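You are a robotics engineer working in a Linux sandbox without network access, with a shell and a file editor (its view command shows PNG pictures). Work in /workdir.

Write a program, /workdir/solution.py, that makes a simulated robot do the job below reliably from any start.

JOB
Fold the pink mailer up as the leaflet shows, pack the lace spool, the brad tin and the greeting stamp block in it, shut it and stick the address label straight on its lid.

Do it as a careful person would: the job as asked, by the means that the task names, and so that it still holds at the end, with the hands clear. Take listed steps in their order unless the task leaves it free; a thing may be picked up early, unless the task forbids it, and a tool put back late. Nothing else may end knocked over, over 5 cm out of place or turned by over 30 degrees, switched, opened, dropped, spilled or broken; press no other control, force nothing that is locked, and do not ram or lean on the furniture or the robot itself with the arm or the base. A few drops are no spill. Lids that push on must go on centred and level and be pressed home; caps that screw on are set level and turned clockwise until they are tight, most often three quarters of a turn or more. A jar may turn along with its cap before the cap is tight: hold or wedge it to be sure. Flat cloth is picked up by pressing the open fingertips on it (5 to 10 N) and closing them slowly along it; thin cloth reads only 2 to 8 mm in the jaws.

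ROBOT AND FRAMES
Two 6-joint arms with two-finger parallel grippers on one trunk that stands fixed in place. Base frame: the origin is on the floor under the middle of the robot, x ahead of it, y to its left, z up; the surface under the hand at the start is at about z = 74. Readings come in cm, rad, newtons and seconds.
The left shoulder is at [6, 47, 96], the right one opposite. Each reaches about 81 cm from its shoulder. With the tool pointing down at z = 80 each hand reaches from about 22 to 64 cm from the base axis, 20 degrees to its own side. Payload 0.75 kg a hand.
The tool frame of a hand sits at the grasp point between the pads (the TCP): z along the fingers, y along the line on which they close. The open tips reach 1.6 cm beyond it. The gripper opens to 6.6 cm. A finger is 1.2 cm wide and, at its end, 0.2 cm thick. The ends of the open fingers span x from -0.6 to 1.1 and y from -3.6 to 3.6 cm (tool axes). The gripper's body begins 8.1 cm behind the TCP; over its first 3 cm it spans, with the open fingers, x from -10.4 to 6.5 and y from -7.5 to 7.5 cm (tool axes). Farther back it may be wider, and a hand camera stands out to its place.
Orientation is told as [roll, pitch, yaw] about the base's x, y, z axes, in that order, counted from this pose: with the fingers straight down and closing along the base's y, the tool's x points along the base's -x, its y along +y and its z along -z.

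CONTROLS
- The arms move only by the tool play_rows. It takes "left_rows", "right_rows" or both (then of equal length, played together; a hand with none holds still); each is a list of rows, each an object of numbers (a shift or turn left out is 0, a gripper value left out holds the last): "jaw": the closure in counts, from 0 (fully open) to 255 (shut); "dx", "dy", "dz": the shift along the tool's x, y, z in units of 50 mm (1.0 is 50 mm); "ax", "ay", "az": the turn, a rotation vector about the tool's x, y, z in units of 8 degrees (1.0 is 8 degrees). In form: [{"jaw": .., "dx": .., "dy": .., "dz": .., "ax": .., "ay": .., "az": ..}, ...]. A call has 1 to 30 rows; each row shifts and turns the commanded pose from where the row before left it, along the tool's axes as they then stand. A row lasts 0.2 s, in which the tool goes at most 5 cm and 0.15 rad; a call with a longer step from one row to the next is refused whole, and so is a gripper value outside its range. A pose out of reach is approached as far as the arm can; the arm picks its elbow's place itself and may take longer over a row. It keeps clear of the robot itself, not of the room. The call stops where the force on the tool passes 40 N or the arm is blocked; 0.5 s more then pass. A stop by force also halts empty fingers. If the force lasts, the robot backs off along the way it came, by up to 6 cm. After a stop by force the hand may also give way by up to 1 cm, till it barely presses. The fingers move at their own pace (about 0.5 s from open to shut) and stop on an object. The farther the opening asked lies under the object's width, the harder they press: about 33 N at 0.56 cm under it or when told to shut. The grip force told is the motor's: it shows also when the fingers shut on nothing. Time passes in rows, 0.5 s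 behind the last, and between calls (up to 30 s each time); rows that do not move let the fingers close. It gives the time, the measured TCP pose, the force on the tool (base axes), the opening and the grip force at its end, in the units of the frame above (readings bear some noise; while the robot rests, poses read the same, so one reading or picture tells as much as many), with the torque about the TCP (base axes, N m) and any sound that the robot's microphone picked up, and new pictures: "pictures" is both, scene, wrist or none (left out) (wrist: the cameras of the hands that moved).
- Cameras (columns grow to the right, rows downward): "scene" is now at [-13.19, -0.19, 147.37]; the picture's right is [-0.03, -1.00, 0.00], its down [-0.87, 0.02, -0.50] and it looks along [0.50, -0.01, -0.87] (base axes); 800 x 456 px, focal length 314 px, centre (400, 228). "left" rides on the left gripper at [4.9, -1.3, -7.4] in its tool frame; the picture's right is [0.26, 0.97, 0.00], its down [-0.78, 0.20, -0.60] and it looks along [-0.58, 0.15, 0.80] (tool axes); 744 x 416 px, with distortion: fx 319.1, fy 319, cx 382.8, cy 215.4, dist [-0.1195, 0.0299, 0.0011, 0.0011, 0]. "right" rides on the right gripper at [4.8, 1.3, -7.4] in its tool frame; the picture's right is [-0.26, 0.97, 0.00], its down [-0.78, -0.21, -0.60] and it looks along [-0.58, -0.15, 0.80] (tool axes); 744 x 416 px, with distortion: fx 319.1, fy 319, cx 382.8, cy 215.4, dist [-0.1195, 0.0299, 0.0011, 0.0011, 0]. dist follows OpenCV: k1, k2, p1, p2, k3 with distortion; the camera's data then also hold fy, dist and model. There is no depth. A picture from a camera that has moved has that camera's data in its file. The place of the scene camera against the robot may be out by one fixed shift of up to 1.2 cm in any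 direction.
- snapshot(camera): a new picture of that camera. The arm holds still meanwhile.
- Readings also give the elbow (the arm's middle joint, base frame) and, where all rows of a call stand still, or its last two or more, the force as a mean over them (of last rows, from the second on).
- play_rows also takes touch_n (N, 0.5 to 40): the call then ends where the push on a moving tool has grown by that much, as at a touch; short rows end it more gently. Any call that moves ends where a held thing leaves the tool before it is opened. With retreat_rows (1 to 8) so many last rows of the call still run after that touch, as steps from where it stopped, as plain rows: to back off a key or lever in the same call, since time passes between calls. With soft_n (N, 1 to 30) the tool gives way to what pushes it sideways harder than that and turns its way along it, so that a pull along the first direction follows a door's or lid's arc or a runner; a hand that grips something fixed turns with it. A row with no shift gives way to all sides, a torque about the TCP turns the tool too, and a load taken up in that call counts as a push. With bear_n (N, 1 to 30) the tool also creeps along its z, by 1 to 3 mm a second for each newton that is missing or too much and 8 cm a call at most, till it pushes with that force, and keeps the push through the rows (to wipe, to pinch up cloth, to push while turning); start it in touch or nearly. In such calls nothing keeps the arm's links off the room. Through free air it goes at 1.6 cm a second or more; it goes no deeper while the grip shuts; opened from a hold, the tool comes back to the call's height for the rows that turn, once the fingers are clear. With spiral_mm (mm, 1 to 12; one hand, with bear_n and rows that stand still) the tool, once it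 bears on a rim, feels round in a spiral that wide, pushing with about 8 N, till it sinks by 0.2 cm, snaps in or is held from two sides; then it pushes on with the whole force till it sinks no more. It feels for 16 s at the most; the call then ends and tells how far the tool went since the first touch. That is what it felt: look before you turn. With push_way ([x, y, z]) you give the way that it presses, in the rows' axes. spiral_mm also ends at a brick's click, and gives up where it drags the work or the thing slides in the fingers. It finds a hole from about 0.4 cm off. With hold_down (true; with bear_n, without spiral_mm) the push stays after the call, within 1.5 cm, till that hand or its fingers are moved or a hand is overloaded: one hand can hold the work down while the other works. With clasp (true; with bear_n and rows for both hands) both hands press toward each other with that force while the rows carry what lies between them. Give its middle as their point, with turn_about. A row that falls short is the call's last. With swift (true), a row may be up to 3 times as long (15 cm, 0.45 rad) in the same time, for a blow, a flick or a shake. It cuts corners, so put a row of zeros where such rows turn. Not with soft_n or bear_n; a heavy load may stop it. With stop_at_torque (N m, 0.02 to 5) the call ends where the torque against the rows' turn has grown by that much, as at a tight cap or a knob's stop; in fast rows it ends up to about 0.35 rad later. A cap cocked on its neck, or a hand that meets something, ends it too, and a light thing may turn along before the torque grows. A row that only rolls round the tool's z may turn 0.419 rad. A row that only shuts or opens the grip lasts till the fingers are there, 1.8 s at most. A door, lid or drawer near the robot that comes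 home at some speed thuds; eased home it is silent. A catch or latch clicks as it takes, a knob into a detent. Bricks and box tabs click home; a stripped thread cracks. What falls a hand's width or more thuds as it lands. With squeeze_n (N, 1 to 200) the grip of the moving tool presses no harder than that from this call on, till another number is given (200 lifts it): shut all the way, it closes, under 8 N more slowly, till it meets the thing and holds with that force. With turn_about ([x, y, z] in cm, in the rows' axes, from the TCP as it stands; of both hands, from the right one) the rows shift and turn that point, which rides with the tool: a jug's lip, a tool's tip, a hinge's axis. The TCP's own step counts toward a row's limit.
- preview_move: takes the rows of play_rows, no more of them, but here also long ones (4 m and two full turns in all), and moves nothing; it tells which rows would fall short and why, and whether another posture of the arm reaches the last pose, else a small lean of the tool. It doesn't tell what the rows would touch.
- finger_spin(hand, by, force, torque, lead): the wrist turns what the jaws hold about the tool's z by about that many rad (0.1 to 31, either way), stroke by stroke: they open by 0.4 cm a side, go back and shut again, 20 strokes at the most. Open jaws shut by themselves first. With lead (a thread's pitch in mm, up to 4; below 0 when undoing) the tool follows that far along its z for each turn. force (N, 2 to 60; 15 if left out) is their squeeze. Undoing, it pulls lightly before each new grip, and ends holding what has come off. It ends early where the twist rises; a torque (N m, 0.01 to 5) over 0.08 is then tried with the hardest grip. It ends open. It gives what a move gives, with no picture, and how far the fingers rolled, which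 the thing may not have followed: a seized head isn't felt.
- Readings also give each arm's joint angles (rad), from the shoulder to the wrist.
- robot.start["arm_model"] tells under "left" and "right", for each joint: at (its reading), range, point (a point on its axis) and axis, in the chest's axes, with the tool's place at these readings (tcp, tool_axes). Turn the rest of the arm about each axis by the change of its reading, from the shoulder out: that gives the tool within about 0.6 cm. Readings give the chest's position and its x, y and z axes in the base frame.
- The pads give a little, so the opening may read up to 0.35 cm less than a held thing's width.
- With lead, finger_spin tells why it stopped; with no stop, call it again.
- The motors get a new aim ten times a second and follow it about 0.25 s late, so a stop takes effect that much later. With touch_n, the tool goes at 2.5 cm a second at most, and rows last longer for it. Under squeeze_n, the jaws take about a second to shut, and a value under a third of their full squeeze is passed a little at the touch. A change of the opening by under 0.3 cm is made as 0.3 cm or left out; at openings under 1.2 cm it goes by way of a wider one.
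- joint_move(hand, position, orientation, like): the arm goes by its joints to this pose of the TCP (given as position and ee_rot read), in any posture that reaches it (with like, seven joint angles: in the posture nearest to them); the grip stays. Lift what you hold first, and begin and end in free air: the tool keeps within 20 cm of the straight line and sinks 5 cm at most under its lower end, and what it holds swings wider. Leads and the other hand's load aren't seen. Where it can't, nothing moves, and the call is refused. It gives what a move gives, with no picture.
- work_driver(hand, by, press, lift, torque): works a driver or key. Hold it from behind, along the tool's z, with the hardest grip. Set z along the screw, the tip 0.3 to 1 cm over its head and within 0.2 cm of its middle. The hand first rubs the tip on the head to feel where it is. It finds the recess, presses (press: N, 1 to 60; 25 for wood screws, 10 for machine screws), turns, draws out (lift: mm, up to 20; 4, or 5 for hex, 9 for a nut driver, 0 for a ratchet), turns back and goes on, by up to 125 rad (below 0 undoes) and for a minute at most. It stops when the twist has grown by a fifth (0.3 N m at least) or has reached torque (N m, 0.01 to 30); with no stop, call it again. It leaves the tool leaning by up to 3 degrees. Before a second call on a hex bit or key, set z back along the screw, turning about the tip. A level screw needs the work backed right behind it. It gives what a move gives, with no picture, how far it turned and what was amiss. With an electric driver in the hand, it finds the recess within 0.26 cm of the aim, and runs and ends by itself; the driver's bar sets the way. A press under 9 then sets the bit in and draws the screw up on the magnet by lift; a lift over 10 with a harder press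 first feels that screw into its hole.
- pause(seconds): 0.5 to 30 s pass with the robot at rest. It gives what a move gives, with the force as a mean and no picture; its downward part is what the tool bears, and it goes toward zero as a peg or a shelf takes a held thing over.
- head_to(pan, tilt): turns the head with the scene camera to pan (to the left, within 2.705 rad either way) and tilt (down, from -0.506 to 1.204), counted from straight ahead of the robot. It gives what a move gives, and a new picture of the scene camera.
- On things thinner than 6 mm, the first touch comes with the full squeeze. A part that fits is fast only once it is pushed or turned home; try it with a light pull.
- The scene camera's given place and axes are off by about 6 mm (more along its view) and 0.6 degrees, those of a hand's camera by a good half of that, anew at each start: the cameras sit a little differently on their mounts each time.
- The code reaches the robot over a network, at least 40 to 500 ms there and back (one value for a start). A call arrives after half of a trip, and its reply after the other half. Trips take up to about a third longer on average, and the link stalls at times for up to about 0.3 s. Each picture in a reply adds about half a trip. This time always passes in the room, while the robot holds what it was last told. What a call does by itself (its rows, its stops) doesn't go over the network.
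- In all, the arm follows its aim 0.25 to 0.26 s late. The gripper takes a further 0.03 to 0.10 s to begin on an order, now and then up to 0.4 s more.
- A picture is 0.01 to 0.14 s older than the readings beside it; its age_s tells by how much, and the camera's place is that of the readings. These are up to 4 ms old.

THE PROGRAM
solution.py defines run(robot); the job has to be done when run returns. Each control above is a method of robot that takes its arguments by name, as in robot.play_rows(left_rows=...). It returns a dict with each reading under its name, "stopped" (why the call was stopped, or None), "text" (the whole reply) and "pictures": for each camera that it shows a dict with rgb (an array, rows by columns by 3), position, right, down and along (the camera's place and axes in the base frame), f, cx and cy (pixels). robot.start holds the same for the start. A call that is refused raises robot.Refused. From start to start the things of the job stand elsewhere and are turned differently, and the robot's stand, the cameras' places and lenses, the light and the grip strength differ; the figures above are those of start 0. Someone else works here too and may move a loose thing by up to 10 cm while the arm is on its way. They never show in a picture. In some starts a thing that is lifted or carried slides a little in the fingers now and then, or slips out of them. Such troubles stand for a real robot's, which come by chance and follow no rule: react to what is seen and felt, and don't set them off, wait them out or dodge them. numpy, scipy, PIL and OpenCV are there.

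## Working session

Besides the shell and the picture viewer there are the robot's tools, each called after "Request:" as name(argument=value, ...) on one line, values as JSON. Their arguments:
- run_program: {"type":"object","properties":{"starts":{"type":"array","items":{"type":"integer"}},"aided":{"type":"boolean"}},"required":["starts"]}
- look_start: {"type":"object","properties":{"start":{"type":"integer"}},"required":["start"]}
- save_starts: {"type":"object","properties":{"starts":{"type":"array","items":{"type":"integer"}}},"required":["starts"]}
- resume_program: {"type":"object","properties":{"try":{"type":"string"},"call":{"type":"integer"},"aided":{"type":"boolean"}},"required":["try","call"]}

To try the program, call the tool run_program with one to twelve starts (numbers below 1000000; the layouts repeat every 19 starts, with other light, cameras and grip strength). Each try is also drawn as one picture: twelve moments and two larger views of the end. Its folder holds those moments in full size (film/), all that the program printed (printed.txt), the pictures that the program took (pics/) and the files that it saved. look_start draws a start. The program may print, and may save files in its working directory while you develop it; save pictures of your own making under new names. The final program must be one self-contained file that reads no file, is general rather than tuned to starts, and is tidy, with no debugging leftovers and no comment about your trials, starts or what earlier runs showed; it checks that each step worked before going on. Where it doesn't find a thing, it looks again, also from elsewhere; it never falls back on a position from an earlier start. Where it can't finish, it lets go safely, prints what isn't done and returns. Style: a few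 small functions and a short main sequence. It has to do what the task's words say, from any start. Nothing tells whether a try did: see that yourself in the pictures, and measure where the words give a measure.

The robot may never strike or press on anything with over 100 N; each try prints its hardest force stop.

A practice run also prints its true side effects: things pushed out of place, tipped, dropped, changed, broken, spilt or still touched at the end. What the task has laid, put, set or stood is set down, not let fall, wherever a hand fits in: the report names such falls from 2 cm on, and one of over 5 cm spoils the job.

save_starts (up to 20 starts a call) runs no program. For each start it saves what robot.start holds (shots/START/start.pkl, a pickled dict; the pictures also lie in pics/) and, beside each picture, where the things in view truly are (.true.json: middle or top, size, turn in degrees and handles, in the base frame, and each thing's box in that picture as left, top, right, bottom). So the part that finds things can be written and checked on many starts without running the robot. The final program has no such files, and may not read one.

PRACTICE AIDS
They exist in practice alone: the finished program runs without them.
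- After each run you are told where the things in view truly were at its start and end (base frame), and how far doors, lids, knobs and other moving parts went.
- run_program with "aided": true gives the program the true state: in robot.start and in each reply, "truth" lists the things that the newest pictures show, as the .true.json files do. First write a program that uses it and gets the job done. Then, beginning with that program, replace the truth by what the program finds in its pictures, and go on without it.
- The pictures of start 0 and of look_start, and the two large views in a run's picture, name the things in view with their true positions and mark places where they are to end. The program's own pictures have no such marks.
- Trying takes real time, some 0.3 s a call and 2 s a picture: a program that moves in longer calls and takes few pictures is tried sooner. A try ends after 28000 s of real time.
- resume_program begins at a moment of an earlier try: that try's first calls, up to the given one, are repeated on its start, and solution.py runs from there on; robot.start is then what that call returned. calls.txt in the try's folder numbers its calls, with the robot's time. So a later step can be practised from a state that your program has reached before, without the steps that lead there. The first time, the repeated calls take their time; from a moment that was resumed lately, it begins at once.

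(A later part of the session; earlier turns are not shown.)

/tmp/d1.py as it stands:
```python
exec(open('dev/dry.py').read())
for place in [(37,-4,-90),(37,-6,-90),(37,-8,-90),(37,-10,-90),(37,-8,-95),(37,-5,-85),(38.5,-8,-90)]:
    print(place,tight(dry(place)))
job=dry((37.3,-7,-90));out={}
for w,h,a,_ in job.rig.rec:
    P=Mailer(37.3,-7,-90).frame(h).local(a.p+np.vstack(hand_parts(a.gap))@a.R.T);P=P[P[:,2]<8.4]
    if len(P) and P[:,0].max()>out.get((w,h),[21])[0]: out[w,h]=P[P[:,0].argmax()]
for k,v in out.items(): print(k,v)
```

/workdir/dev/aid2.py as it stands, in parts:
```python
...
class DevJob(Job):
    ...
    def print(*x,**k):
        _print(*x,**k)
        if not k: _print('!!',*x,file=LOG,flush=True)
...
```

```bash
cd /workdir && for d in runs/075_start0 runs/079_start* runs/080_start* runs/081_start*; do echo $d; sed -n '/^== 2 /,/^== 3 /p' $d/out.txt | grep -E "fold_flat" | cut -c1-170; sed -n '/^== 7 /,/^== 8 /p' $d/out.txt | grep -E "square_fr|look.*fw" | cut -c1-150; done
```

```text
runs/075_start0
107 fold_front_wall.fold_flat r [3.3 0.7 4.2] e[-1 -0.8 0.2] F[5 -7 8] w6.6 | fw=137 rfe=-3 lfe=-3 
108 fold_front_wall.fold_flat r [3.3 1.3 3.5] e[-0.8 -0.6 0.6] F[2 -7 15] w6.6 | fw=151 rfe=-43 lfe=-43 
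109 fold_flat.wait | fw=155 rfe=-59 lfe=-59 
110 fold_front_wall.fold_flat r [3.5 -4.8 8.8] e[0 0 0.1] F[-2 4 -3] w6.6 | fw=93 rfe=-32 lfe=-32 
192 set_front_wall.square_front_wall l [3.5 -8.5 4.9] e[0 0 -0.1] F[-5 2 -4] w0.0 | fw=92 
  198 look lr a0.88 [-0.2 -0.1 0.4] fw=93/92 lfe=73/87 lbe=171/92 rbe=166/90
runs/079_start1
125 fold_front_wall.fold_flat r [3.5 0.5 4.2] e[-0.8 -0.9 0.2] F[3 -8 8] w6.6 | fw=136 lfe=-2 rfe=-2 
126 fold_front_wall.fold_flat r [3.5 1.2 3.4] e[-0.7 -0.6 0.6] F[5 -7 15] w6.6 | fw=153 lfe=-49 rfe=-49 
127 fold_flat.wait | fw=156 lfe=-62 rfe=-62 
128 fold_front_wall.fold_flat r [3.6 -4.7 8.9] e[0.1 0.1 0.2] F[-4 3 -3] w6.6 | fw=93 lfe=-35 rfe=-35 
runs/079_start2
109 fold_front_wall.fold_flat r [3.4 0.6 4.2] e[-0.8 -0.7 0.1] F[3 -8 8] w6.6 | fw=137 rfe=-4 lfe=-4 
110 fold_front_wall.fold_flat r [3.5 1.3 3.5] e[-0.7 -0.6 0.6] F[5 -7 16] w6.6 | fw=152 rfe=-46 lfe=-46 
111 fold_flat.wait | fw=156 rfe=-64 lfe=-64 
112 fold_front_wall.fold_flat r [3.6 -4.7 8.7] e[0.1 0.1 0.1] F[-3 3 -3] w6.6 | fw=94 rfe=-36 lfe=-36 
194 set_front_wall.square_front_wall l [3.4 -8.3 4.9] e[-0.1 0.2 -0.1] F[-6 2 -3] w0.0 | fw=92 
  200 look lr a0.98 [0.4 0.3 0.7] fw=93/92
runs/079_start3
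83 fold_front_wall.fold_flat r [3.4 0.7 4.1] e[-1 -0.9 0.1] F[4 -8 8] w6.6 | fw=138 lfe=-4 rfe=-4 
84 fold_front_wall.fold_flat r [3.4 1.2 3.5] e[-0.8 -0.8 0.7] F[4 -7 16] w6.6 | fw=150 lfe=-38 rfe=-38 
85 fold_flat.wait | fw=154 lfe=-57 rfe=-57 
86 fold_front_wall.fold_flat r [3.6 -4.7 8.6] e[0.1 0.1 -0.1] F[-4 3 -3] w6.6 | fw=92 lfe=-31 rfe=-31 
168 set_front_wall.square_front_wall l [3.6 -8.5 5.1] e[0.1 0 0.1] F[-5 2 -2] w0.0 | fw=92 
  174 look lr a0.98 [-0.3 0 0.1] fw=93/92
runs/079_start4
96 fold_front_wall.fold_flat r [3.4 0.6 4.2] e[-0.8 -0.7 0.1] F[1 -6 7] w6.6 | fw=136 
97 fold_front_wall.fold_flat r [3.4 1.3 3.5] e[-0.7 -0.5 0.6] F[9 -11 20] w6.6 | lfe=-40 fw=151 rfe=-40 
98 fold_flat.wait | lfe=-62 fw=156 rfe=-62 
99 fold_front_wall.fold_flat r [3.5 -4.8 8.8] e[0 0 0.1] F[-4 3 -4] w6.6 | lfe=-34 fw=93 rfe=-34 
181 set_front_wall.square_front_wall l [3.4 -8.4 5] e[-0.1 0.1 0] F[-6 0 -4] w0.0 | fw=92 
  187 look lr a0.98 [-0.3 0.1 0.5] fw=93/92 lfe=95/86
runs/080_start1
155 fold_front_wall.fold_flat r [3.1 0.2 4] e[-1.2 -1.3 0] F[0 -6 5] w6.6 | fw=120 box[38.2 -6.1 -84 0] 
156 fold_front_wall.fold_flat r [3.1 1 3.4] e[-1 -0.8 0.6] F[0 -6 14] w6.6 | fw=141 lfe=-12 rfe=-12 
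157 fold_flat.wait | lfe=-18 rfe=-18 
158 fold_front_wall.fold_flat r [3.6 -4.9 8.7] e[0.1 0 0] F[-2 2 -3] w6.6 | fw=94 lfe=-6 rfe=-6 
267 set_front_wall.square_front_wall l [3.4 -8.4 5] e[-0.1 0.1 0] F[-6 2 -4] w0.0 | fw=86 
  269 look l a0.99 [0.4 0.3 0.5] fw=87/86 lfe=94/83
runs/080_start3
139 fold_front_wall.fold_flat r [2.9 -0.1 4.1] e[-1.3 -1.5 0.1] F[0 -7 4] w6.6 | fw=111 box[38.5 -5.2 -86 0] 
140 fold_front_wall.fold_flat r [3 1.1 3.4] e[-1.2 -0.8 0.5] F[-1 -6 12] w6.6 | fw=138 lfe=-6 rfe=-6 
141 fold_flat.wait | lfe=-10 rfe=-10 
142 fold_front_wall.fold_flat r [3.5 -4.6 8.7] e[0 0.3 0.1] F[-3 3 -4] w6.6 | fw=86 lfe=-1 rfe=-1 
240 set_front_wall.square_front_wall l [3.6 -8.4 5.1] e[0.1 0.1 0.1] F[-7 3 -2] w0.0 | fw=84 
  242 look l a0.99 [-0.3 0 0.2] fw=84/84 lfe=90/81 lbe=97/89
runs/080_start4
389 fold_front_wall.fold_flat r [3.7 0.8 3.9] e[-1 -1 0] F[-1 -5 5] w6.6 | fw=131 box[38.8 -7.2 -86 0] 
390 fold_front_wall.fold_flat r [3.6 1.4 3.4] e[-0.9 -0.6 0.8] F[9 -11 24] w6.6 | lfe=-25 fw=146 rfe=-25 
391 fold_flat.wait | lfe=-28 rfe=-28 
392 fold_front_wall.fold_flat r [3.5 -4.7 8.7] e[0 0.1 0.1] F[-3 3 -3] w6.6 | lfe=-13 fw=95 rfe=-13 
504 set_front_wall.square_front_wall l [3.6 -8.5 4.9] e[0.1 0 -0.1] F[-5 2 -2] w0.0 | fw=88 
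  506 look l a0.98 [-0.4 0.3 0.6] fw=89/88 lfe=94/84
runs/080_start5
363 fold_front_wall.fold_flat r [3.4 0.6 4] e[-1.1 -1.1 0] F[0 -6 5] w6.6 | fw=133 box[38.2 -6.4 -87 0] 
364 fold_front_wall.fold_flat r [3.4 1.2 3.4] e[-1 -0.8 0.7] F[8 -9 19] w6.6 | lfe=-28 fw=148 rfe=-28 
365 fold_flat.wait | lfe=-46 fw=151 rfe=-46 
366 fold_front_wall.fold_flat r [3.4 -4.8 8.7] e[-0.1 0 0.1] F[-3 3 -4] w6.6 | lfe=-24 fw=96 rfe=-24 
476 set_front_wall.square_front_wall l [3.6 -8.4 5] e[0.1 0.1 0] F[-6 1 -2] w0.0 | fw=91 
  478 look l a0.98 [0 0.1 -0.2] fw=92/91
runs/081_start18
84 fold_front_wall.fold_flat r [3.2 0.1 4] e[-1.1 -1.3 0] F[2 -7 6] w6.6 | fw=120 box[38.4 -5.6 -84 0] 
85 fold_front_wall.fold_flat r [3.2 1 3.3] e[-0.9 -0.9 0.5] F[3 -6 13] w6.6 | lfe=-13 fw=142 rfe=-13 
86 fold_flat.wait | lfe=-19 fw=143 rfe=-19 
87 fold_front_wall.fold_flat r [3.5 -4.9 8.7] e[0 0 0.1] F[-3 4 -2] w6.6 | lfe=-8 fw=85 rfe=-8 
182 set_front_wall.square_front_wall l [3.4 -8.5 5.1] e[-0.1 0 0.1] F[-6 2 -3] w0.0 | fw=86 
  184 look l a0.99 [-0.5 -0.3 -0.7] fw=87/86 lfe=98/82
197 set_front_wall.square_front_wall l [3.3 -8.4 5.1] e[-0.2 0.1 0.1] F[-6 2 -3] w0.0 |  
  199 look l a0.99 [-0.6 -0.2 -0.9] fw=87/86 lfe=99/82
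runs/081_start3
90 fold_front_wall.fold_flat r [2.7 -0.4 3.8] e[-1.5 -1.9 -0.2] F[-1 -8 3] w6.6 | fw=110 box[37.7 -5 -86 0] 
91 fold_front_wall.fold_flat r [3.1 0.7 3.2] e[-1.1 -1.2 0.4] F[2 -8 11] w6.6 | fw=138 lfe=-5 rfe=-5 
92 fold_flat.wait | fw=140 lfe=-10 rfe=-10 
93 fold_front_wall.fold_flat r [3.5 -4.7 8.7] e[0 0.2 0.1] F[-3 4 -2] w6.6 | fw=99 lfe=-1 rfe=-1 
188 set_front_wall.square_front_wall l [3.4 -8.4 5] e[-0.1 0.1 0] F[-6 2 -3] w0.0 | fw=84 
  190 look l a0.99 [-0.3 0 0.2] fw=84/84 lfe=93/81
203 set_front_wall.square_front_wall l [3.4 -8.3 5] e[-0.1 0.2 0] F[-5 3 -4] w0.0 |  
  205 look l a0.99 [-0.3 0 0.2] fw=84/84 lfe=94/81
runs/081_start4
runs/081_start9
82 fold_front_wall.fold_flat r [3.2 -0.3 3.8] e[-1 -1.7 -0.2] F[2 -8 6] w6.6 | fw=109 box[37.8 -7.8 -84 0] 
83 fold_front_wall.fold_flat r [3.1 0.9 3.3] e[-1 -1 0.4] F[3 -7 14] w6.6 | lfe=-8 fw=139 rfe=-8 
84 fold_flat.wait | lfe=-12 rfe=-12 
85 fold_front_wall.fold_flat r [3.5 -4.8 8.8] e[0 0 0.2] F[-4 4 -3] w6.6 | lfe=-1 fw=95 rfe=-1 
117 fold_front_wall.fold_flat r [3.8 0.9 3.9] e[-0.5 -0.6 -0.1] F[0 -5 5] w6.6 | fw=134 box[37.8 -7.7 -84 0] 
118 fold_front_wall.fold_flat r [3.8 1.5 3.4] e[-0.4 -0.4 0.6] F[8 -9 19] w6.6 | lfe=-30 fw=148 rfe=-30 
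119 fold_flat.wait | lfe=-50 fw=152 rfe=-50 
120 fold_front_wall.fold_flat r [3.6 -4.7 8.7] e[0.1 0.1 0.1] F[-2 3 -4] w6.6 | lfe=-27 fw=91 rfe=-27 
217 set_front_wall.square_front_wall l [3.3 -8.3 5.1] e[-0.2 0.2 0.1] F[-6 3 -4] w0.0 | fw=92 
  219 look l a0.99 [0.6 0.3 0.3] fw=93/92
```

```bash
cd /workdir && for r in 079_start3 081_start3; do echo == $r; sed -n '/^def fold_front_wall/,/^def fold_front_ear/p' runs/$r/solution.py; sed -n '/^def pin(/,/^def unpin/p' runs/$r/solution.py;  sed -n '/^def fold_flat(/,/^def sweep/p' runs/$r/solution.py; grep -n "^FRONT_CREASE\|^FARTHEST" runs/$r/solution.py; done;  sed -n '/^== 2 /,/^== 3 /p' runs/079_start3/out.txt | cut -c1-220 | grep -v "^[0-9]* tr "
```

```text
== 079_start3
def fold_front_wall(job):
    name = 'front wall'
    if job.look()[name] < 12:
        repin(job, 'left', u=5, y=2)
        job.expect(name, 25, 15)
        pry(job, 'right', FRONT_EDGE, WALL, 48, 15 + 3 * job.retries, job.pinned)
    angle = repin(job, 'left', u=2, y=2.2, force=(0, -3, -17))[name]
    require(angle > 12, 'the edge of the front wall has not come up')
    job.expect(name, 95, 30)
    for hand in HANDS:
        job.expect(hand + ' front ear', -35, 25)
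    fold_flat(job, 'right', FRONT_CREASE, WALL, angle, 6, 152, 20)
    job.park('right')
    require(job.look()[name] > 75, 'the front wall does not stand')


def fold_front_ear(job, hand):
def pin(job, hand, u=7., y=2.8, lean=35, force=(0, 0, -16)):
    """Pins the blank to the table with the fingertips."""
    side = job.box.frame(hand)
    over, touch = (side.aim(tip, down(x=-lean), (-1, 0, 0), 0) for tip in ((u, max(y, -2.5), 2.5), (u, y, .4)))
    job.approach(hand, over)
    job.rig.move(hand, touch, pushing(hand, touch, side.axes @ force), step=.7)
    return touch


def unpin(job, hand):
def fold_flat(job, hand, crease, length, angle, force, last=170, dwell=3, roll=.2):
    """Goes under an edge that stands at some angle and folds the panel right over; it springs back to about upright."""
    at, inward = hook(job, hand, *crease)
    radius = .72 * length

    def behind(a):
        if a < 90:
            return at(length * cos(a), max(.7, length * sin(a) + radius - length))
        return at(radius * cos(a), .4 + (radius - .4) * sin(a), 5 + roll * (a - 90))

    def against(a):
        return pushing(hand, behind(a), force * vec(*inward[:2] * sin(a), cos(a)))
    job.travel(hand, shifted(behind(angle), *-1.5 * inward))
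    job.rig.move(hand, behind(angle), *map(against, np.linspace(angle + 10, last - 20, 10)), step=.8)
    job.rig.move(hand, against(last - 10), against(last), step=.15)
    job.rig.wait(dwell)
    job.rig.move(hand, *map(behind, range(last - 15, 89, -15)), at(1.5, radius), at(2.5, length + 2))


def sweep_front_ear(job, hand, last=120, dwell=3):
945:FRONT_CREASE = (3.5, -HALF_DEPTH), (0, -1), (-1, 0, 0), (-35, 0)
== 081_start3
def fold_front_wall(job):
    name = 'front wall'
    if job.look()[name] < 12:
        touch = repin(job, 'left', u=5, y=2)
        with job.folding(name, 25, 15):
            pry(job, 'right', FRONT_EDGE, WALL, 48, 15 + 2 * job.retries, touch)
        check(job, 'right', name, 12)
    repin(job, 'left', u=2, y=2.2, force=(0, -5, -18))
    with job.folding(name, 95, 30), job.folding('left front ear', -35, 20), job.folding('right front ear', -35, 20):
        fold_flat(job, 'right', FRONT_CREASE, WALL, job.box.angles[name], 6 + job.retries, 152, 20)
    check(job, 'right', name, 90 - job.retries)


def fold_front_ear(job, hand):
def pin(job, hand, u=7., y=2.8, lean=35, force=(0, 0, -16)):
    """Pins the blank to the table with the fingertips."""
    side = job.box.frame(hand)
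    over, touch = (side.aim(tip, down(x=-lean, y=max(0, 2 * y)), (-1, 0, 0), 0) for tip in ((u, max(y, -2.5), 2.5), (u, y, .4)))
    job.approach(hand, over)
    job.rig.move(hand, touch, pushing(hand, touch, side.axes @ force), step=.7)
    return touch


def unpin(job, hand):
def fold_flat(job, hand, crease, length, angle, force, last=170, dwell=3, roll=.2):
    """Goes under an edge that stands at some angle and folds the panel right over; it springs back to about upright."""
    at, inward = hook(job, hand, *crease)
    radius = .72 * length

    def behind(a):
        if a < 90:
            return at(length * cos(a), max(.7, length * sin(a) + radius - length))
        return at(radius * cos(a), .4 + (radius - .4) * sin(a), 5 + roll * (a - 90))

    def against(a):
        return pushing(hand, behind(a), force * vec(*inward[:2] * sin(a), cos(a)))
    job.travel(hand, shifted(behind(angle), *-inward))
    job.rig.move(hand, behind(angle), *map(against, np.linspace(angle + 10, last - 20, 10)), step=.8)
    job.rig.move(hand, against(last - 10), against(last), step=.15)
    job.rig.wait(dwell)
    job.rig.move(hand, *map(behind, range(last - 15, 89, -15)), at(1.5, radius), at(2.5, length + 2))


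def sweep_front_ear(job, hand, last=120, dwell=3):
115:FARTHEST_PUSH = 4.9
956:FRONT_CREASE = (3.5, -HALF_DEPTH), (0, -1), (-1, 0, 0), (-35, 0)
== 2 the front wall from call 57
  59 look lr a0.98 [-0.2 -0.1 0.6] 
  61 look lr a0.97 [-0.2 -0.1 0.6] 
  63 look r a0.99 [-0.2 -0.2 0.5] 
65 repin.pin l [4.8 2 0.6] e[-1.2 1 2.4] F[-3 1 22] w0.0 |  
  66 look r a0.99 [-0.2 -0.1 0.4] 
68 fold_front_wall.pry r [-3.6 -9.7 0.3] e[-0.1 0 0.5] F[11 -5 15] w6.6 |  
69 fold_front_wall.pry r [-3.5 -8.4 0.3] e[-0.7 -2.2 0] F[7 -10 4] w6.6 |  
70 pry.both l [5 1.9 0.6] e[-0.5 3.6 3.4] F[-5 10 20] w0.0 r [-3.5 -8.4 0.4] e[-2 -5 -0.5] F[-5 -13 -3] w6.6 |  
71 fold_front_wall.pry r [-3.5 -6.6 4.8] e[-2.5 -4.6 0.4] F[4 -14 8] w6.6 | fw=45 
72 pry.both l [5 1.9 0.6] e[-1.1 1 2.5] F[3 -3 10] w0.0 r [-3.5 -10.3 5] e[0 -0.1 0] F[-8 3 -3] w6.6 | fw=18 box[37.3 -2.8 -90 0] 
74 repin.unpin l [7.9 2.1 5.7] e[0 0.2 0] F[-3 4 -4] w0.0 |  
  75 look r a0.99 [-0.3 -0.1 0.1] fw=18/18
  77 look r a0.99 [-0.3 -0.1 0.1] 
79 repin.pin l [1.9 2.1 0.6] e[-0.9 2 3] F[-3 5 19] w0.0 |  
  80 look r a0.98 [-0.3 -0.1 0.1] 
83 fold_front_wall.fold_flat r [3.4 0.7 4.1] e[-1 -0.9 0.1] F[4 -8 8] w6.6 | fw=138 lfe=-4 rfe=-4 
84 fold_front_wall.fold_flat r [3.4 1.2 3.5] e[-0.8 -0.8 0.7] F[4 -7 16] w6.6 | fw=150 lfe=-38 rfe=-38 
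85 fold_flat.wait | fw=154 lfe=-57 rfe=-57 
86 fold_front_wall.fold_flat r [3.6 -4.7 8.6] e[0.1 0.1 -0.1] F[-4 3 -3] w6.6 | fw=92 lfe=-31 rfe=-31 
  88 look r a0.97 [-0.3 -0.1 0.1] fw=93/92 lfe=-29/-31 rfe=-31/-31
== 3 the right front ear from call 88
```

```bash
cd /workdir && sed -n '/^== 1 /,$p' runs/081_start4/out.txt | cut -c1-240 | grep -v "^[0-9]* tr " | head -60; python3 - <<'E'
import pickle
L=pickle.load(open('/workdir/runs/081_start4/log.pkl','rb'))
for l in L:
    r=l['r']
    if r['stopped'] or 'reach' in r['text']:
        print(l['n'],r['text'][:420].replace('\n',' / '));print()
E
```

```text
== 1 sliding it into place from call 40
  43 look lr a0.98 [-0.3 0.1 -0.2] 
  47 look lr a0.70 [-0.4 0.1 0] 
48 slide.both l [11.6 8.8 0.4] e[-0.5 0.1 1.2] F[0 -1 19] w0.0 r [11.5 8.9 0.3] e[-0.3 0.4 0.8] F[0 0 16] w0.0 |  
49 slide.both l [9.2 15.5 0.4] e[-1.4 -1.2 1.6] F[8 -8 17] w0.0 r [12.9 12.1 0.3] e[0.1 0.3 0.9] F[4 -8 18] w0.0 |  box[36.3 -9.4 -85 0] 
50 slide.both l [9.3 16.3 0.4] e[-2.1 -2 1.6] F[5 -9 15] w0.0 r [12.8 12.5 0.3] e[0.3 0.4 1] F[6 -11 18] w0.0 |  box[36.9 -9.1 -86 0] 
51 slide.both l [9.8 17.1 0.5] e[-2.3 -2 1.7] F[-8 -1 5] w0.0 r [12.6 12.7 0.3] e[0.4 0.7 1] F[3 -5 15] w0.0 |  box[37.1 -8.8 -87 0] 
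52 slide.both l [9.8 17.1 2.9] e[-0.1 0 -0.1] F[-1 0 -4] w0.0 r [12.7 12.7 2.9] e[0.1 0.1 0] F[0 0 -4] w0.0 |  
  56 look lr a0.98 [-0.4 0.1 0.4] 
  60 look lr a0.73 [-0.4 0 0.4] 
61 slide.both l [11.4 8.9 0.5] e[-0.7 0.4 1.5] F[-2 2 15] w0.0 r [11.4 9 0.3] e[-0.4 0.5 0.9] F[0 1 13] w0.0 |  
62 slide.both l [11.3 9.2 0.5] e[-1.2 -0.3 1.6] F[10 -11 18] w0.0 r [11.5 9 0.3] e[0.1 0.9 1] F[-2 3 11] w0.0 |  
63 slide.both l [11.3 9.3 0.4] e[-1.7 -1 1.6] F[6 -10 17] w0.0 r [11.5 8.9 0.3] e[0.5 1.1 1] F[0 5 7] w0.0 |  box[37.3 -8.7 -88 0] 
64 slide.both l [11.3 9.4 0.5] e[-2.2 -1.5 1.6] F[2 -9 16] w0.0 r [11.5 8.9 0.3] e[1 1.4 1] F[4 3 8] w0.0 |  
65 slide.both l [11.6 9.9 0.5] e[-2.5 -1.6 1.6] F[1 -7 11] w0.0 r [11.2 8.8 0.3] e[1.1 1.4 1] F[4 0 8] w0.0 |  box[37.5 -8.2 -90 0] 
66 slide.both l [11.6 9.9 2.9] e[0 0 0] F[-1 0 -3] w0.0 r [11.4 8.9 2.8] e[0.1 0.1 0] F[0 1 -3] w0.0 |  box[37.6 -7.9 -91 0] 
  70 look lr a0.98 [-0.3 0.1 0.6] 
== 2 the front wall from call 70
  72 look lr a0.98 [-0.3 0.1 0.6] 
  74 look lr a0.97 [-0.3 0.1 0.6] 
  76 look r a0.99 [-0.3 0.1 0.6] 
78 repin.pin l [4.9 2 0.6] e[-1.3 1 2.9] F[-3 2 20] w0.0 |  
  79 look r a0.98 [-0.3 0 0.5] 
81 fold_front_wall.pry r [-3.6 -9.8 0.5] e[-0.1 -0.1 0.7] F[7 -4 16] w6.6 |  
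82 fold_front_wall.pry r [-3.3 -8.4 0.5] e[-0.4 -1.8 -0.1] F[10 -12 7] w6.6 |  
83 pry.both l [5.1 1.9 0.6] e[-0.4 3.5 3.6] F[-2 7 19] w0.0 r [-3.2 -8.2 0.5] e[-1.6 -4 -0.5] F[-6 -11 -3] w6.6 |  box[37.8 -7.9 -90 0]  left hand out of reach, approached as far as the arm can: row 6 (row 6: the arm would meet the other ar
84 fold_front_wall.pry r [0.6 1.5 6.7] e[1.8 4.2 2] F[2 0 -2] w6.6 |  box[40.6 -7.4 -85 0] 
85 pry.both l [5.9 2.9 0.7] e[-0.5 2 3] F[0 0 0] w0.0 r [-1 -3.4 6.5] e[2.5 6.7 1.6] F[4 -2 1] w6.6 |  stopped in row 6 (left hand): the force on the tool passed its limit at 43 N (th
87 travel.restate |  
  89 look r a0.97 [-0.4 0.1 0.4] fw=0/0
!! the front wall: the front wall does not stay up
90 withdraw.release l [5.2 0.5 0.7] e[0 0 0] F[0 -1 3] w0.0 |  
91 release.grip l [5.4 1 0.8] e[0.2 0.4 0.1] F[-1 2 4] w2.5 |  box[40 -7.3 -84 0] 
92 withdraw.release l [8.6 0.7 5.7] e[-0.1 0.2 0.1] F[-5 5 -3] w2.5 |  
94 travel.restate |  
  97 look lr a0.98 [-0.4 0.1 0.2] 
  99 look lr a0.98 [-0.4 0.1 0.2] 
  101 look lr a0.98 [-0.4 0.1 0.2] 
  105 look lr a0.70 [-0.4 0.1 0.2] 
106 slide.both l [11.5 9 0.5] e[-0.6 0.4 1.4] F[0 0 13] w0.0 r [11.5 8.9 0.3] e[-0.3 0.5 1] F[-1 1 14] w0.0 |  
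107 slide.both l [10.9 9 0.5] e[0.1 1.7 1.7] F[7 -2 15] w0.0 r [12.7 5.3 0.3] e[-0.4 0.7 1] F[-5 7 2] w0.0 |  box[39 -7.2 -88 0] 
108 slide.both l [10.8 8.7 0.5] e[0.8 2.7 1.7] F[-2 8 7] w0.0 r [12.8 5.2 0.3] e[-0.4 0.6 1] F[-3 6 4] w0.0 |  
109 slide.both l [10.7 8.5 0.5] e[1.4 3.5 1.7] F[3 6 8] w0.0 r [12.9 5.1 0.3] e[-0.3 0.5 1] F[3 -6 11] w0.0 |  box[38.8 -7.4 -88 0] 
110 slide.both l [9.9 7.6 0.5] e[1.2 3.4 1.7] F[8 2 10] w0.0 r [12.9 5.1 0.3] e[-0.2 0.4 1] F[5 -9 16] w0.0 |  
111 slide.both l [9.9 7.8 3.2] e[0 0.2 0.2] F[-2 2 -3] w0.0 r [12.9 5.2 2.8] e[0 0 0] F[1 0 -3] w0.0 |  
  115 look lr a0.99 [-0.4 0.1 0.5] 
  119 look lr a0.74 [-0.4 0.1 0.5] 
120 slide.both l [11.4 8.9 0.5] e[-0.6 0.4 1.5] F[1 -1 16] w0.0 r [11.6 9 0.3] e[-0.3 0.5 0.9] F[0 0 15] w0.0 |  
121 slide.both l [11.4 8.9 0.5] e[-0.2 1.1 1.6] F[2 0 15] w0.0 r [12.1 7.4 0.3] e[-0.3 0.7 1] F[-4 8 2] w0.0 |  box[38.5 -7.6 -89 0] 
122 slide.both l [11.4 8.9 0.5] e[0.3 1.7 1.7] F[-2 5 13] w0.0 r [12.1 7.4 0.3] e[-0.3 0.8 1] F[-5 8 3] w0.0 |  
123 slide.both l [11.3 8.9 0.5] e[0.7 2.3 1.7] F[-2 7 10] w0.0 r [12.1 7.3 0.3] e[-0.2 0.8 1] F[-4 7 4] w0.0 |  
124 slide.both l [11.3 8.7 0.5] e[1.1 2.7 1.7] F[-2 8 9] w0.0 r [12.2 7.2 0.4] e[-0.1 0.7 1] F[3 -2 3] w0.0 |  
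125 slide.both l [11.3 9 2.9] e[0 0.3 -0.1] F[-2 2 -4] w0.0 r [12.2 7.4 2.9] e[0.1 0.2 0] F[0 0 -3] w0.0 |  box[38.2 -7.8 -89 0] 
  129 look lr a0.98 [-0.3 0.1 0.3] 
  133 look lr a0.75 [-0.4 0.1 0.3] 
134 slide.both l [11.3 9 0.5] e[-0.7 0.5 1.5] F[2 -2 14] w0.0 r [11.5 8.9 0.3] e[-0.3 0.4 0.9] F[3 -2 14] w0.0 |  
135 slide.both l [11.3 8.9 0.5] e[-0.6 1 1.6] F[-1 2 10] w0.0 r [11.7 8.2 0.3] e[-0.3 0.7 1] F[-4 7 3] w0.0 |  box[38.1 -7.8 -90 0] 
136 slide.both l [11.4 8.6 0.5] e[-0.5 1.1 1.7] F[-8 6 4] w0.0 r [11.7 8 0.3] e[-0.4 0.8 1] F[-4 7 4] w0.0 |  box[37.9 -7.8 -89 0] 
137 slide.both l [11.3 8.8 3] e[-0.1 0.2 0] F[-2 0 -4] w0.0 r [11.6 8.3 2.8] e[-0.1 0.2 0] F[-1 2 -3] w0.0 |  
  141 look lr a0.99 [-0.4 0.1 -0.2] 
83 time: 177.1 / left_position: [38.73, -2.18, 75.59] / left_ee_rot: [-0.133, 0.59, 1.443] / left_ft_force: [7.3, -2.0, 19.1] / left_moment: [-0.2, -0.11, 0.14] / left_gripper_width: 0.0 / left_finger_force: 20.1 / left_joint angles: [0.878, 0.846, 0.0, 1.428, 0.773, 0.466, 1.73] / left_elbow: [22.89, 26.69, 111.4] / left hand out of reach, approached as far as the arm can: row 6 (row 6: the arm would meet the other arm; short by 0.5 cm 

85 time: 184.7 / left_position: [39.72, -1.43, 75.68] / left_ee_rot: [-0.136, 0.592, 1.462] / left_ft_force: [0.0, 0.3, 0.4] / left_moment: [0.01, -0.09, 0.08] / left_gripper_width: 0.0 / left_finger_force: 0.0 / left_joint angles: [0.855, 0.841, 0.0, 1.435, 0.778, 0.463, 1.723] / left_elbow: [23.28, 27.1, 111.48] / right_position: [33.88, -6.45, 82.18] / right_ee_rot: [-0.147, -0.011, 1.538] / right_ft_force: [-2.1, -3.9, 1.0] / right_moment:

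150 time: 312.9 / left_position: [38.85, -2.27, 75.63] / left_ee_rot: [-0.135, 0.597, 1.466] / left_ft_force: [-0.4, 0.4, 2.3] / left_moment: [0.0, 0.02, -0.07] / left_gripper_width: 0.0 / left_finger_force: 20.5 / left_joint angles: [0.88, 0.845, 0.0, 1.433, 0.782, 0.447, 1.742] / left_elbow: [22.8, 26.71, 111.49] / right_position: [29.11, -3.98, 76.12] / right_ee_rot: [-0.101, 0.024, 1.66] / right_ft_force: [-1.0, -0.6, 2.0] / right_moment: [

202 time: 421.4 / left_position: [39.09, -2.08, 75.6] / left_ee_rot: [-0.138, 0.597, 1.45] / left_ft_force: [0.2, 0.9, 2.0] / left_moment: [-0.01, 0.03, -0.04] / left_gripper_width: 0.0 / left_finger_force: 20.3 / left_joint angles: [0.873, 0.846, 0.0, 1.428, 0.787, 0.459, 1.717] / left_elbow: [22.99, 26.79, 111.38] / right_position: [29.13, -3.64, 76.13] / right_ee_rot: [-0.103, 0.019, 1.64] / right_ft_force: [-1.2, -1.2, 2.0] / right_moment: 

254 time: 531.0 / left_position: [38.87, -2.13, 75.56] / left_ee_rot: [-0.133, 0.594, 1.457] / left_ft_force: [7.1, -3.8, 20.6] / left_moment: [-0.15, 0.04, -0.08] / left_gripper_width: 0.0 / left_finger_force: 20.5 / left_joint angles: [0.876, 0.845, 0.0, 1.431, 0.777, 0.457, 1.737] / left_elbow: [22.9, 26.71, 111.49] / left hand out of reach, approached as far as the arm can: row 5 (row 5: the arm would meet the other arm; short by 0.5 

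255 time: 532.0 / left_position: [38.87, -2.13, 75.56] / left_ee_rot: [-0.133, 0.594, 1.457] / left_ft_force: [7.3, -3.7, 21.0] / left_moment: [-0.13, 0.03, -0.08] / left_gripper_width: 0.0 / left_finger_force: 20.2 / left_joint angles: [0.876, 0.845, 0.0, 1.431, 0.777, 0.457, 1.737] / left_elbow: [22.9, 26.71, 111.49] / right_position: [29.14, -3.8, 76.09] / right_ee_rot: [-0.106, 0.016, 1.643] / right_ft_force: [-9.8, 5.9, -2.9] / right_momen

256 time: 534.2 / left_position: [38.83, -2.11, 75.66] / left_ee_rot: [-0.134, 0.597, 1.447] / left_ft_force: [0.6, 0.0, 0.0] / left_moment: [0.03, 0.02, -0.08] / left_gripper_width: 0.0 / left_finger_force: 0.1 / left_joint angles: [0.874, 0.843, 0.0, 1.435, 0.792, 0.461, 1.714] / left_elbow: [22.91, 26.81, 111.5] / right_position: [31.07, -4.94, 81.93] / right_ee_rot: [-0.141, -0.01, 1.564] / right_ft_force: [-2.0, -0.8, 0.2] / right_moment: 
```

```bash
cd /workdir && cat /tmp/reach.py; python3 /tmp/reach.py; python3 /tmp/d1.py
```

```text
import glob,json,pickle
exec(''.join(open(f).read() for f in sorted(glob.glob('src/[a-g]_*.py'))))
np.set_printoptions(precision=1,suppress=True,linewidth=170)
for s in range(19):
    t=None
    for f in glob.glob(f'shots/{s}/pics/*.true.json'):
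        d=json.load(open(f)); d=d if isinstance(d,list) else d.get('things',d)
        for x in d:
            if x['name']=='pink mailer': t=x
            if x['name']=='address label': lab=x
    place=vec(*t['centre'][:2],t['yaw'])
    out=f'{s} {place} lab{np.round(lab["centre"][:2],1)}'
    for hand in HANDS:
        tip=Mailer(*place).frame(hand).point((11,9,0))
        out+=f' | {hand[0]} {tip[:2]} d{np.hypot(*(tip-shoulder(hand))[:2]):.0f} '+''.join('y' if inverse(hand,*easy_aim(hand,tip+vec(0,0,z))[:2]) is not None else 'n' for z in(-1,5,11))
    print(out)
exec(open('dev/dry.py').read())
for s in range(19):
    for f in glob.glob(f'shots/{s}/pics/*.true.json'):
        for x in json.load(open(f))['things']:
            if x['name']=='pink mailer': place=vec(*x['centre'][:2],x['yaw'])
    job=DryJob((37.1,-7.7,-90));job.park(*HANDS);job.rig.rec.clear();job.box=Mailer(*place)
    for a in job.rig.arms.values(): a.true_pose=lambda q=None,a=a:a.aim[:2]
    slide(job,job.place)
    print('S',s,tight(job,1,4),min(round(clearance(a,[(BASE,(-2,0,78),(40,200,10.6))]),1) for w,h,a,_ in job.rig.rec))
0 [ 31.5  -7.  -54. ] lab[39.6 29.4] | l [32.3  7.2] d48 yyy | r [ 45.2 -10.6] d54 yyy
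1 [  33.2   -6.1 -127. ] lab[41.7 28.2] | l [47.  -2.7] d64 yyy | r [ 33.8 -20.3] d39 yyy
2 [ 28.   -4.6 -65. ] lab[46.7 27.2] | l [31.5  9.2] d46 yyy | r [ 40.8 -10.8] d50 yyy
3 [ 31.2  -2.5 -92. ] lab[41.  34.8] | l [40.6  8.2] d52 yyy | r [ 39.8 -13.8] d47 yyy
4 [ 31.7  -9.6 -78. ] lab[35.6 25.6] | l [38.2  3. ] d55 yyy | r [ 42.8 -18.5] d47 yyy
5 [  28.7   -3.7 -118. ] lab[42.7 27.6] | l [41.8  1.8] d58 yyy | r [ 31.5 -17.6] d39 yyy
6 [ 27.6  -1.4 -75. ] lab[37.6 29.8] | l [33.4 11.6] d45 yyy | r [39.1 -9.7] d50 yyy
7 [ 27.9  -1.7 -64. ] lab[40.7 33. ] | l [31.2 12.1] d43 yyy | r [40.8 -7.6] d53 yyy
8 [  26.3   -1.1 -110. ] lab[42.  33.5] | l [38.5  6.2] d52 yyy | r [ 31.  -14.5] d41 yyy
9 [  30.3  -11.5 -107. ] lab[49.6 25.8] | l [42.1 -3.6] d62 yyy | r [ 35.7 -24.7] d37 yyy
10 [  29.2    0.9 -130. ] lab[46.5 29.9] | l [43.2  3.5] d57 yyy | r [ 29.  -13.3] d41 yyy
11 [  29.9   -6.8 -101. ] lab[50.9 30.4] | l [40.8  2.3] d57 yyy | r [ 36.6 -19.3] d41 yyy
12 [ 25.   -5.9 -91. ] lab[47.  28.3] | l [34.2  4.9] d51 yyy | r [ 33.8 -17.1] d41 yyy
13 [ 22.6   3.3 -79. ] lab[48.9 29.4] | l [29.3 15.8] d39 yyy | r [33.5 -5.8] d50 yyy
14 [ 30.9  -3.5 -83. ] lab[44.4 29.2] | l [38.5  8.5] d50 yyy | r [ 41.2 -13.3] d49 yyy
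15 [  31.2   -8.  -115. ] lab[44.5 28.7] | l [44.  -1.8] d62 yyy | r [ 34.7 -21.8] d38 yyy
16 [ 30.7  -4.6 -79. ] lab[45.7 30.4] | l [37.4  7.9] d50 yyy | r [ 41.6 -13.7] d49 yyy
17 [ 32.9  -7.7 -63. ] lab[40.6 29.8] | l [35.9  6.2] d51 yyy | r [ 45.9 -13.4] d52 yyy
18 [ 26.2  -3.9 -86. ] lab[38.8 29.8] | l [34.4  7.7] d48 yyy | r [ 35.9 -14.2] d44 yyy
S 0  5.8
S 1  7.8
S 2  5.1
S 3  14.1
S 4  11.6
S 5  5.3
S 6  7.3
S 7  4.8
S 8  4.8
S 9  9.9
S 10  2.6
S 11  11.0
S 12  8.0
S 13  3.2
S 14  12.5
S 15  8.9
S 16  11.3
S 17  9.6
S 18  8.3
(37, -4, -90) fold_back_wall.raise_back_wall:r 1.4cm;
(37, -6, -90) 
(37, -8, -90) 
(37, -10, -90) repin.pin:l j1:5; fold_back_ear.pry:l 0.4cm j1:0;
(37, -8, -95) fold_back_ear.pry:l 1.0cm j1:4;
(37, -5, -85) fold_back_wall.crease_back_wall:r 1.4cm j1:5; crease_back_wall.grip:r 1.4cm j1:5; crease_back_wall.swing_back_wall:r 1.4cm j1:5; fold_back_wall.raise_back_wall:r 0.5cm j1:6;
(38.5, -8, -90) fold_back_ear.pry:l 1.0cm j1:4;
('repin.pin', 'left') [24.2 -1.7  6. ]
('fold_front_wall.pry', 'left') [24.2 -1.7  6. ]
('repin.unpin', 'left') [24.7 -1.8  7.9]
('fold_back_ear.fold_flat', 'right') [26.1 11.2  7.1]
('fold_back_ear.fold_flat', 'left') [26.1 11.3  7.1]
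('fold_side.raise_side', 'left') [26.8 -1.5  8.3]
('fold_side.roll_side', 'left') [23.4 -1.2  8.3]
('fold_side.raise_side', 'right') [26.8 -1.5  8.3]
('fold_side.roll_side', 'right') [23.5 -1.1  8.2]
```

```bash
cd /workdir && python3 - <<'E'
import pickle,re
L=pickle.load(open('/workdir/runs/081_start4/log.pkl','rb'))
for l in L:
    r=l['r']
    if r['stopped'] or 'reach' in r['text']:
        print(l['n'],[x[:330] for x in r['text'].split('\n') if 'reach' in x or 'stopped' in x])
E
grep -n "pry" runs/081_start4/out.txt | cut -c1-200 | tail -22; grep -h "pry.both" runs/08[01]_start*/out.txt runs/079_start*/out.txt| grep -v "fw=[12]" | cut -c1-150
```

```text
83 ['left hand out of reach, approached as far as the arm can: row 6 (row 6: the arm would meet the other arm; short by 0.5 cm and 0.017 rad)']
85 ['stopped in row 6 (left hand): the force on the tool passed its limit at 43 N (the readings are from after the stop); the commanded pose is now the measured one']
150 ['stopped in row 7 (left hand): the arm was blocked (hand on something outside); the commanded pose is now the measured one']
202 ['stopped in row 7 (left hand): the arm was blocked (hand on something outside); the commanded pose is now the measured one']
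254 ['left hand out of reach, approached as far as the arm can: row 5 (row 5: the arm would meet the other arm; short by 0.5 cm and 0.0 rad)']
255 ['right hand out of reach, approached as far as the arm can: row 1 (row 1: the arm would meet the other arm; short by 1.3 cm and 0.035 rad)']
256 ['stopped in row 4 (left hand): the force on the tool passed its limit at 46 N (the readings are from after the stop); the commanded pose is now the measured one']
61:81 fold_front_wall.pry r [-3.6 -9.8 0.5] e[-0.1 -0.1 0.7] F[7 -4 16] w6.6 |  
62:82 fold_front_wall.pry r [-3.3 -8.4 0.5] e[-0.4 -1.8 -0.1] F[10 -12 7] w6.6 |  
63:83 pry.both l [5.1 1.9 0.6] e[-0.4 3.5 3.6] F[-2 7 19] w0.0 r [-3.2 -8.2 0.5] e[-1.6 -4 -0.5] F[-6 -11 -3] w6.6 |  box[37.8 -7.9 -90 0]  left hand out of reach, approached as far as the arm can: ro
64:84 fold_front_wall.pry r [0.6 1.5 6.7] e[1.8 4.2 2] F[2 0 -2] w6.6 |  box[40.6 -7.4 -85 0] 
65:85 pry.both l [5.9 2.9 0.7] e[-0.5 2 3] F[0 0 0] w0.0 r [-1 -3.4 6.5] e[2.5 6.7 1.6] F[4 -2 1] w6.6 |  stopped in row 6 (left hand): the force on the tool passed its limit at 43 N (th
120:148 fold_front_wall.pry r [-3.6 -9.9 0.5] e[-0.1 -0.2 0.8] F[8 -3 18] w6.6 |  
121:149 fold_front_wall.pry r [-3.4 -8.4 0.5] e[-0.5 -1.8 -0.1] F[10 -11 6] w6.6 |  
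122:150 pry.both l [4.9 1.9 0.7] e[-0.4 3.7 3.5] F[0 0 2] w0.0 r [-3.4 -8.4 0.5] e[-1.9 -4.5 -0.6] F[1 -1 2] w6.6 |  stopped in row 7 (left hand): the arm was blocked (hand on something outside); t
123:151 fold_front_wall.pry r [-1 -2.2 5] e[-0.1 0.1 0.3] F[3 -1 -1] w6.6 |  box[41.5 -8 -89 0] 
124:152 pry.both l [4.9 2 0.6] e[-1.4 1 2.9] F[-1 0 18] w0.0 r [-3.7 -10.3 5] e[-0.2 -0.1 0] F[-6 2 -1] w6.6 |  
166:200 fold_front_wall.pry r [-3.4 -9.9 0.5] e[0.1 -0.2 0.7] F[9 -6 23] w6.6 |  
167:201 fold_front_wall.pry r [-3.4 -8.4 0.5] e[-0.6 -1.9 0] F[7 -9 6] w6.6 |  
168:202 pry.both l [4.9 2.1 0.7] e[-0.2 3.9 3.4] F[1 0 2] w0.0 r [-3.5 -8.4 0.5] e[-1.9 -4.5 -0.6] F[1 -1 2] w6.6 |  stopped in row 7 (left hand): the arm was blocked (hand on something outside); t
169:203 fold_front_wall.pry r [-1.1 -2.1 4.8] e[-0.3 0 0.1] F[1 -1 -1] w6.6 |  box[41.5 -8 -89 0] 
170:204 pry.both l [4.9 2.2 0.6] e[-1.3 1.2 2.9] F[-2 1 19] w0.0 r [-3.8 -10.1 5.2] e[-0.3 0.1 0.2] F[-7 3 -3] w6.6 |  
212:252 fold_front_wall.pry r [-3.5 -9.9 0.5] e[0 -0.2 0.7] F[7 -4 17] w6.6 |  
213:253 fold_front_wall.pry r [-3.4 -8.4 0.5] e[-0.5 -1.8 0] F[10 -11 8] w6.6 |  
214:254 pry.both l [4.9 1.9 0.6] e[-0.1 3.8 3.2] F[-4 7 21] w0.0 r [-3.4 -8.4 0.5] e[-1.8 -4.5 -0.6] F[-6 -9 -3] w6.6 |   left hand out of reach, approached as far as the arm can: row 5 (row 5: the ar
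215:255 fold_front_wall.pry r [-3.4 -8.4 0.5] e[-2.6 -6.2 -4.2] F[-6 -10 -3] w6.6 |   right hand out of reach, approached as far as the arm can: row 1 (row 1: the arm would meet the other arm; short b
216:256 pry.both l [5 1.9 0.7] e[-1.3 0.9 3] F[0 1 0] w0.0 r [-2.3 -6.4 6.3] e[1.2 3.7 1.3] F[1 -2 0] w6.6 | fw=3 stopped in row 4 (left hand): the force on the tool passed its limit at 46 N (th
141 pry.both l [4.9 2 0.7] e[-0.5 3.9 3.8] F[-4 9 26] w0.0 r [-3.4 -8.6 0.4] e[-1.8 -4.5 -0.5] F[-5 -12 -4] w6.6 |  
125 pry.both l [5.1 2.1 0.5] e[-0.3 3.9 3.7] F[-4 8 22] w0.0 r [-3.4 -8.4 0.4] e[-1.8 -4.7 -0.5] F[0 -16 -4] w6.6 |  
166 pry.both l [4.9 2 0.7] e[-0.6 4.1 4] F[-1 1 3] w0.0 r [-3.6 -8.4 0.6] e[-1.8 -4.2 -0.5] F[1 -1 2] w6.6 |  stopped in row 7 (left hand): the arm wa
168 pry.both l [5 2.1 0.6] e[-1.4 1.2 2.9] F[-3 2 17] w0.0 r [-3.6 -10.1 5] e[-0.1 0.1 0.1] F[-6 2 -2] w6.6 |  
218 pry.both l [4.9 2.1 0.7] e[-0.4 4.4 4] F[0 1 3] w0.0 r [-3.5 -8.4 0.6] e[-2 -4.9 -0.6] F[2 -1 1] w6.6 |  stopped in row 7 (left hand): the arm was
220 pry.both l [5 2.2 0.7] e[-1.3 1.2 2.9] F[0 1 19] w0.0 r [-3.6 -10.1 5] e[-0.1 0.1 0.1] F[-6 3 -2] w6.6 |  
270 pry.both l [5 2 0.7] e[-0.3 4.7 4.1] F[1 0 2] w0.0 r [-3.6 -8.3 0.6] e[-2.4 -5.2 -0.7] F[1 0 1] w6.6 |  stopped in row 5 (left hand): the arm was 
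272 pry.both l [5 2.1 0.6] e[-1.4 1.1 2.9] F[1 0 19] w0.0 r [-3.7 -10.1 5.2] e[-0.2 0.1 0.2] F[-6 4 -2] w6.6 |  
322 pry.both l [5 2 0.6] e[-0.1 5.1 4.1] F[3 3 29] w0.0 r [-3.3 -8.2 0.6] e[-2.4 -5.7 -0.8] F[-5 -11 -3] w6.6 |  box[38.1 -7.5 -90 0]  left hand out o
324 pry.both l [6.5 3.8 0.7] e[0.1 2.9 2.9] F[0 2 2] w0.0 r [-1.1 -3.8 6.4] e[2.4 6.4 1.4] F[5 -2 0] w6.6 |  stopped in row 7 (left hand): the force o
181 pry.both l [4.8 1.8 0.6] e[-0.5 3.8 3.8] F[0 0 0] w0.0 r [-3.4 -8.6 0.5] e[-1.7 -4.5 -0.5] F[5 -2 1] w6.6 |  stopped in row 5 (left hand): the arm
183 pry.both l [5 1.9 0.5] e[-1.2 1 2.7] F[0 0 19] w0.0 r [-4 -9.9 6.2] e[-0.4 0.3 1.2] F[-3 1 -3] w6.6 |  
233 pry.both l [5 2 0.6] e[-0.2 4.3 3.9] F[-1 0 0] w0.0 r [-3.4 -8.6 0.5] e[-2 -5 -0.6] F[3 -2 1] w6.6 |  stopped in row 8 (left hand): the arm was bl
235 pry.both l [5.1 2.1 0.5] e[-1.1 1.2 2.7] F[-3 3 18] w0.0 r [-4.2 -9.7 6.2] e[-0.7 0.5 1.2] F[-7 3 -3] w6.6 |  
286 pry.both l [4.9 2 0.5] e[-0.2 4.7 3.9] F[-4 7 20] w0.0 r [-3.4 -8.6 0.5] e[-2.3 -5.6 -0.7] F[-4 -9 2] w6.6 |   left hand out of reach, approached 
288 pry.both l [6.4 3.9 0.6] e[0.1 3 2.8] F[0 2 -1] w0.0 r [-1 -3.1 6.1] e[2.5 7.1 1.1] F[4 -2 0] w6.6 | fw=32 stopped in row 6 (left hand): the force
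70 pry.both l [5.1 2.1 0.7] e[-0.5 3.8 3.6] F[-1 7 23] w0.0 r [-3.5 -8.4 0.3] e[-1.8 -4.3 -0.5] F[0 -15 -3] w6.6 |  
76 pry.both l [4.9 1.9 0.5] e[-0.5 3.5 3.4] F[-5 11 21] w0.0 r [-3.4 -8.4 0.4] e[-1.7 -4.5 -0.5] F[-8 -10 -2] w6.6 |  
83 pry.both l [5.1 1.9 0.6] e[-0.4 3.5 3.6] F[-2 7 19] w0.0 r [-3.2 -8.2 0.5] e[-1.6 -4 -0.5] F[-6 -11 -3] w6.6 |  box[37.8 -7.9 -90 0]  left hand out
85 pry.both l [5.9 2.9 0.7] e[-0.5 2 3] F[0 0 0] w0.0 r [-1 -3.4 6.5] e[2.5 6.7 1.6] F[4 -2 1] w6.6 |  stopped in row 6 (left hand): the force on the 
150 pry.both l [4.9 1.9 0.7] e[-0.4 3.7 3.5] F[0 0 2] w0.0 r [-3.4 -8.4 0.5] e[-1.9 -4.5 -0.6] F[1 -1 2] w6.6 |  stopped in row 7 (left hand): the arm
152 pry.both l [4.9 2 0.6] e[-1.4 1 2.9] F[-1 0 18] w0.0 r [-3.7 -10.3 5] e[-0.2 -0.1 0] F[-6 2 -1] w6.6 |  
202 pry.both l [4.9 2.1 0.7] e[-0.2 3.9 3.4] F[1 0 2] w0.0 r [-3.5 -8.4 0.5] e[-1.9 -4.5 -0.6] F[1 -1 2] w6.6 |  stopped in row 7 (left hand): the arm
204 pry.both l [4.9 2.2 0.6] e[-1.3 1.2 2.9] F[-2 1 19] w0.0 r [-3.8 -10.1 5.2] e[-0.3 0.1 0.2] F[-7 3 -3] w6.6 |  
254 pry.both l [4.9 1.9 0.6] e[-0.1 3.8 3.2] F[-4 7 21] w0.0 r [-3.4 -8.4 0.5] e[-1.8 -4.5 -0.6] F[-6 -9 -3] w6.6 |   left hand out of reach, approach
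256 pry.both l [5 1.9 0.7] e[-1.3 0.9 3] F[0 1 0] w0.0 r [-2.3 -6.4 6.3] e[1.2 3.7 1.3] F[1 -2 0] w6.6 | fw=3 stopped in row 4 (left hand): the force 
68 pry.both l [5 1.8 0.4] e[-0.3 3.5 3.4] F[-2 7 20] w0.0 r [-3.5 -8.7 0.3] e[-1.7 -4.3 -0.5] F[-3 -12 -3] w6.6 |  
112 pry.both l [5 2.2 0.7] e[-0.4 4 3.8] F[-7 12 25] w0.0 r [-3.4 -8.6 0.4] e[-1.9 -4.6 -0.5] F[-9 -12 -4] w6.6 |  
96 pry.both l [4.9 2 0.7] e[-0.7 3.9 3.8] F[-3 9 22] w0.0 r [-3.7 -8.5 0.4] e[-1.9 -4.2 -0.6] F[0 -14 -4] w6.6 |  box[37.2 -6.8 -89 0] 
70 pry.both l [5 1.9 0.6] e[-0.5 3.6 3.4] F[-5 10 20] w0.0 r [-3.5 -8.4 0.4] e[-2 -5 -0.5] F[-5 -13 -3] w6.6 |  
83 pry.both l [5 2 0.7] e[-0.7 4.1 4] F[-5 11 24] w0.0 r [-3.7 -8.4 0.5] e[-1.7 -3.8 -0.6] F[-2 -14 -4] w6.6 |  
```

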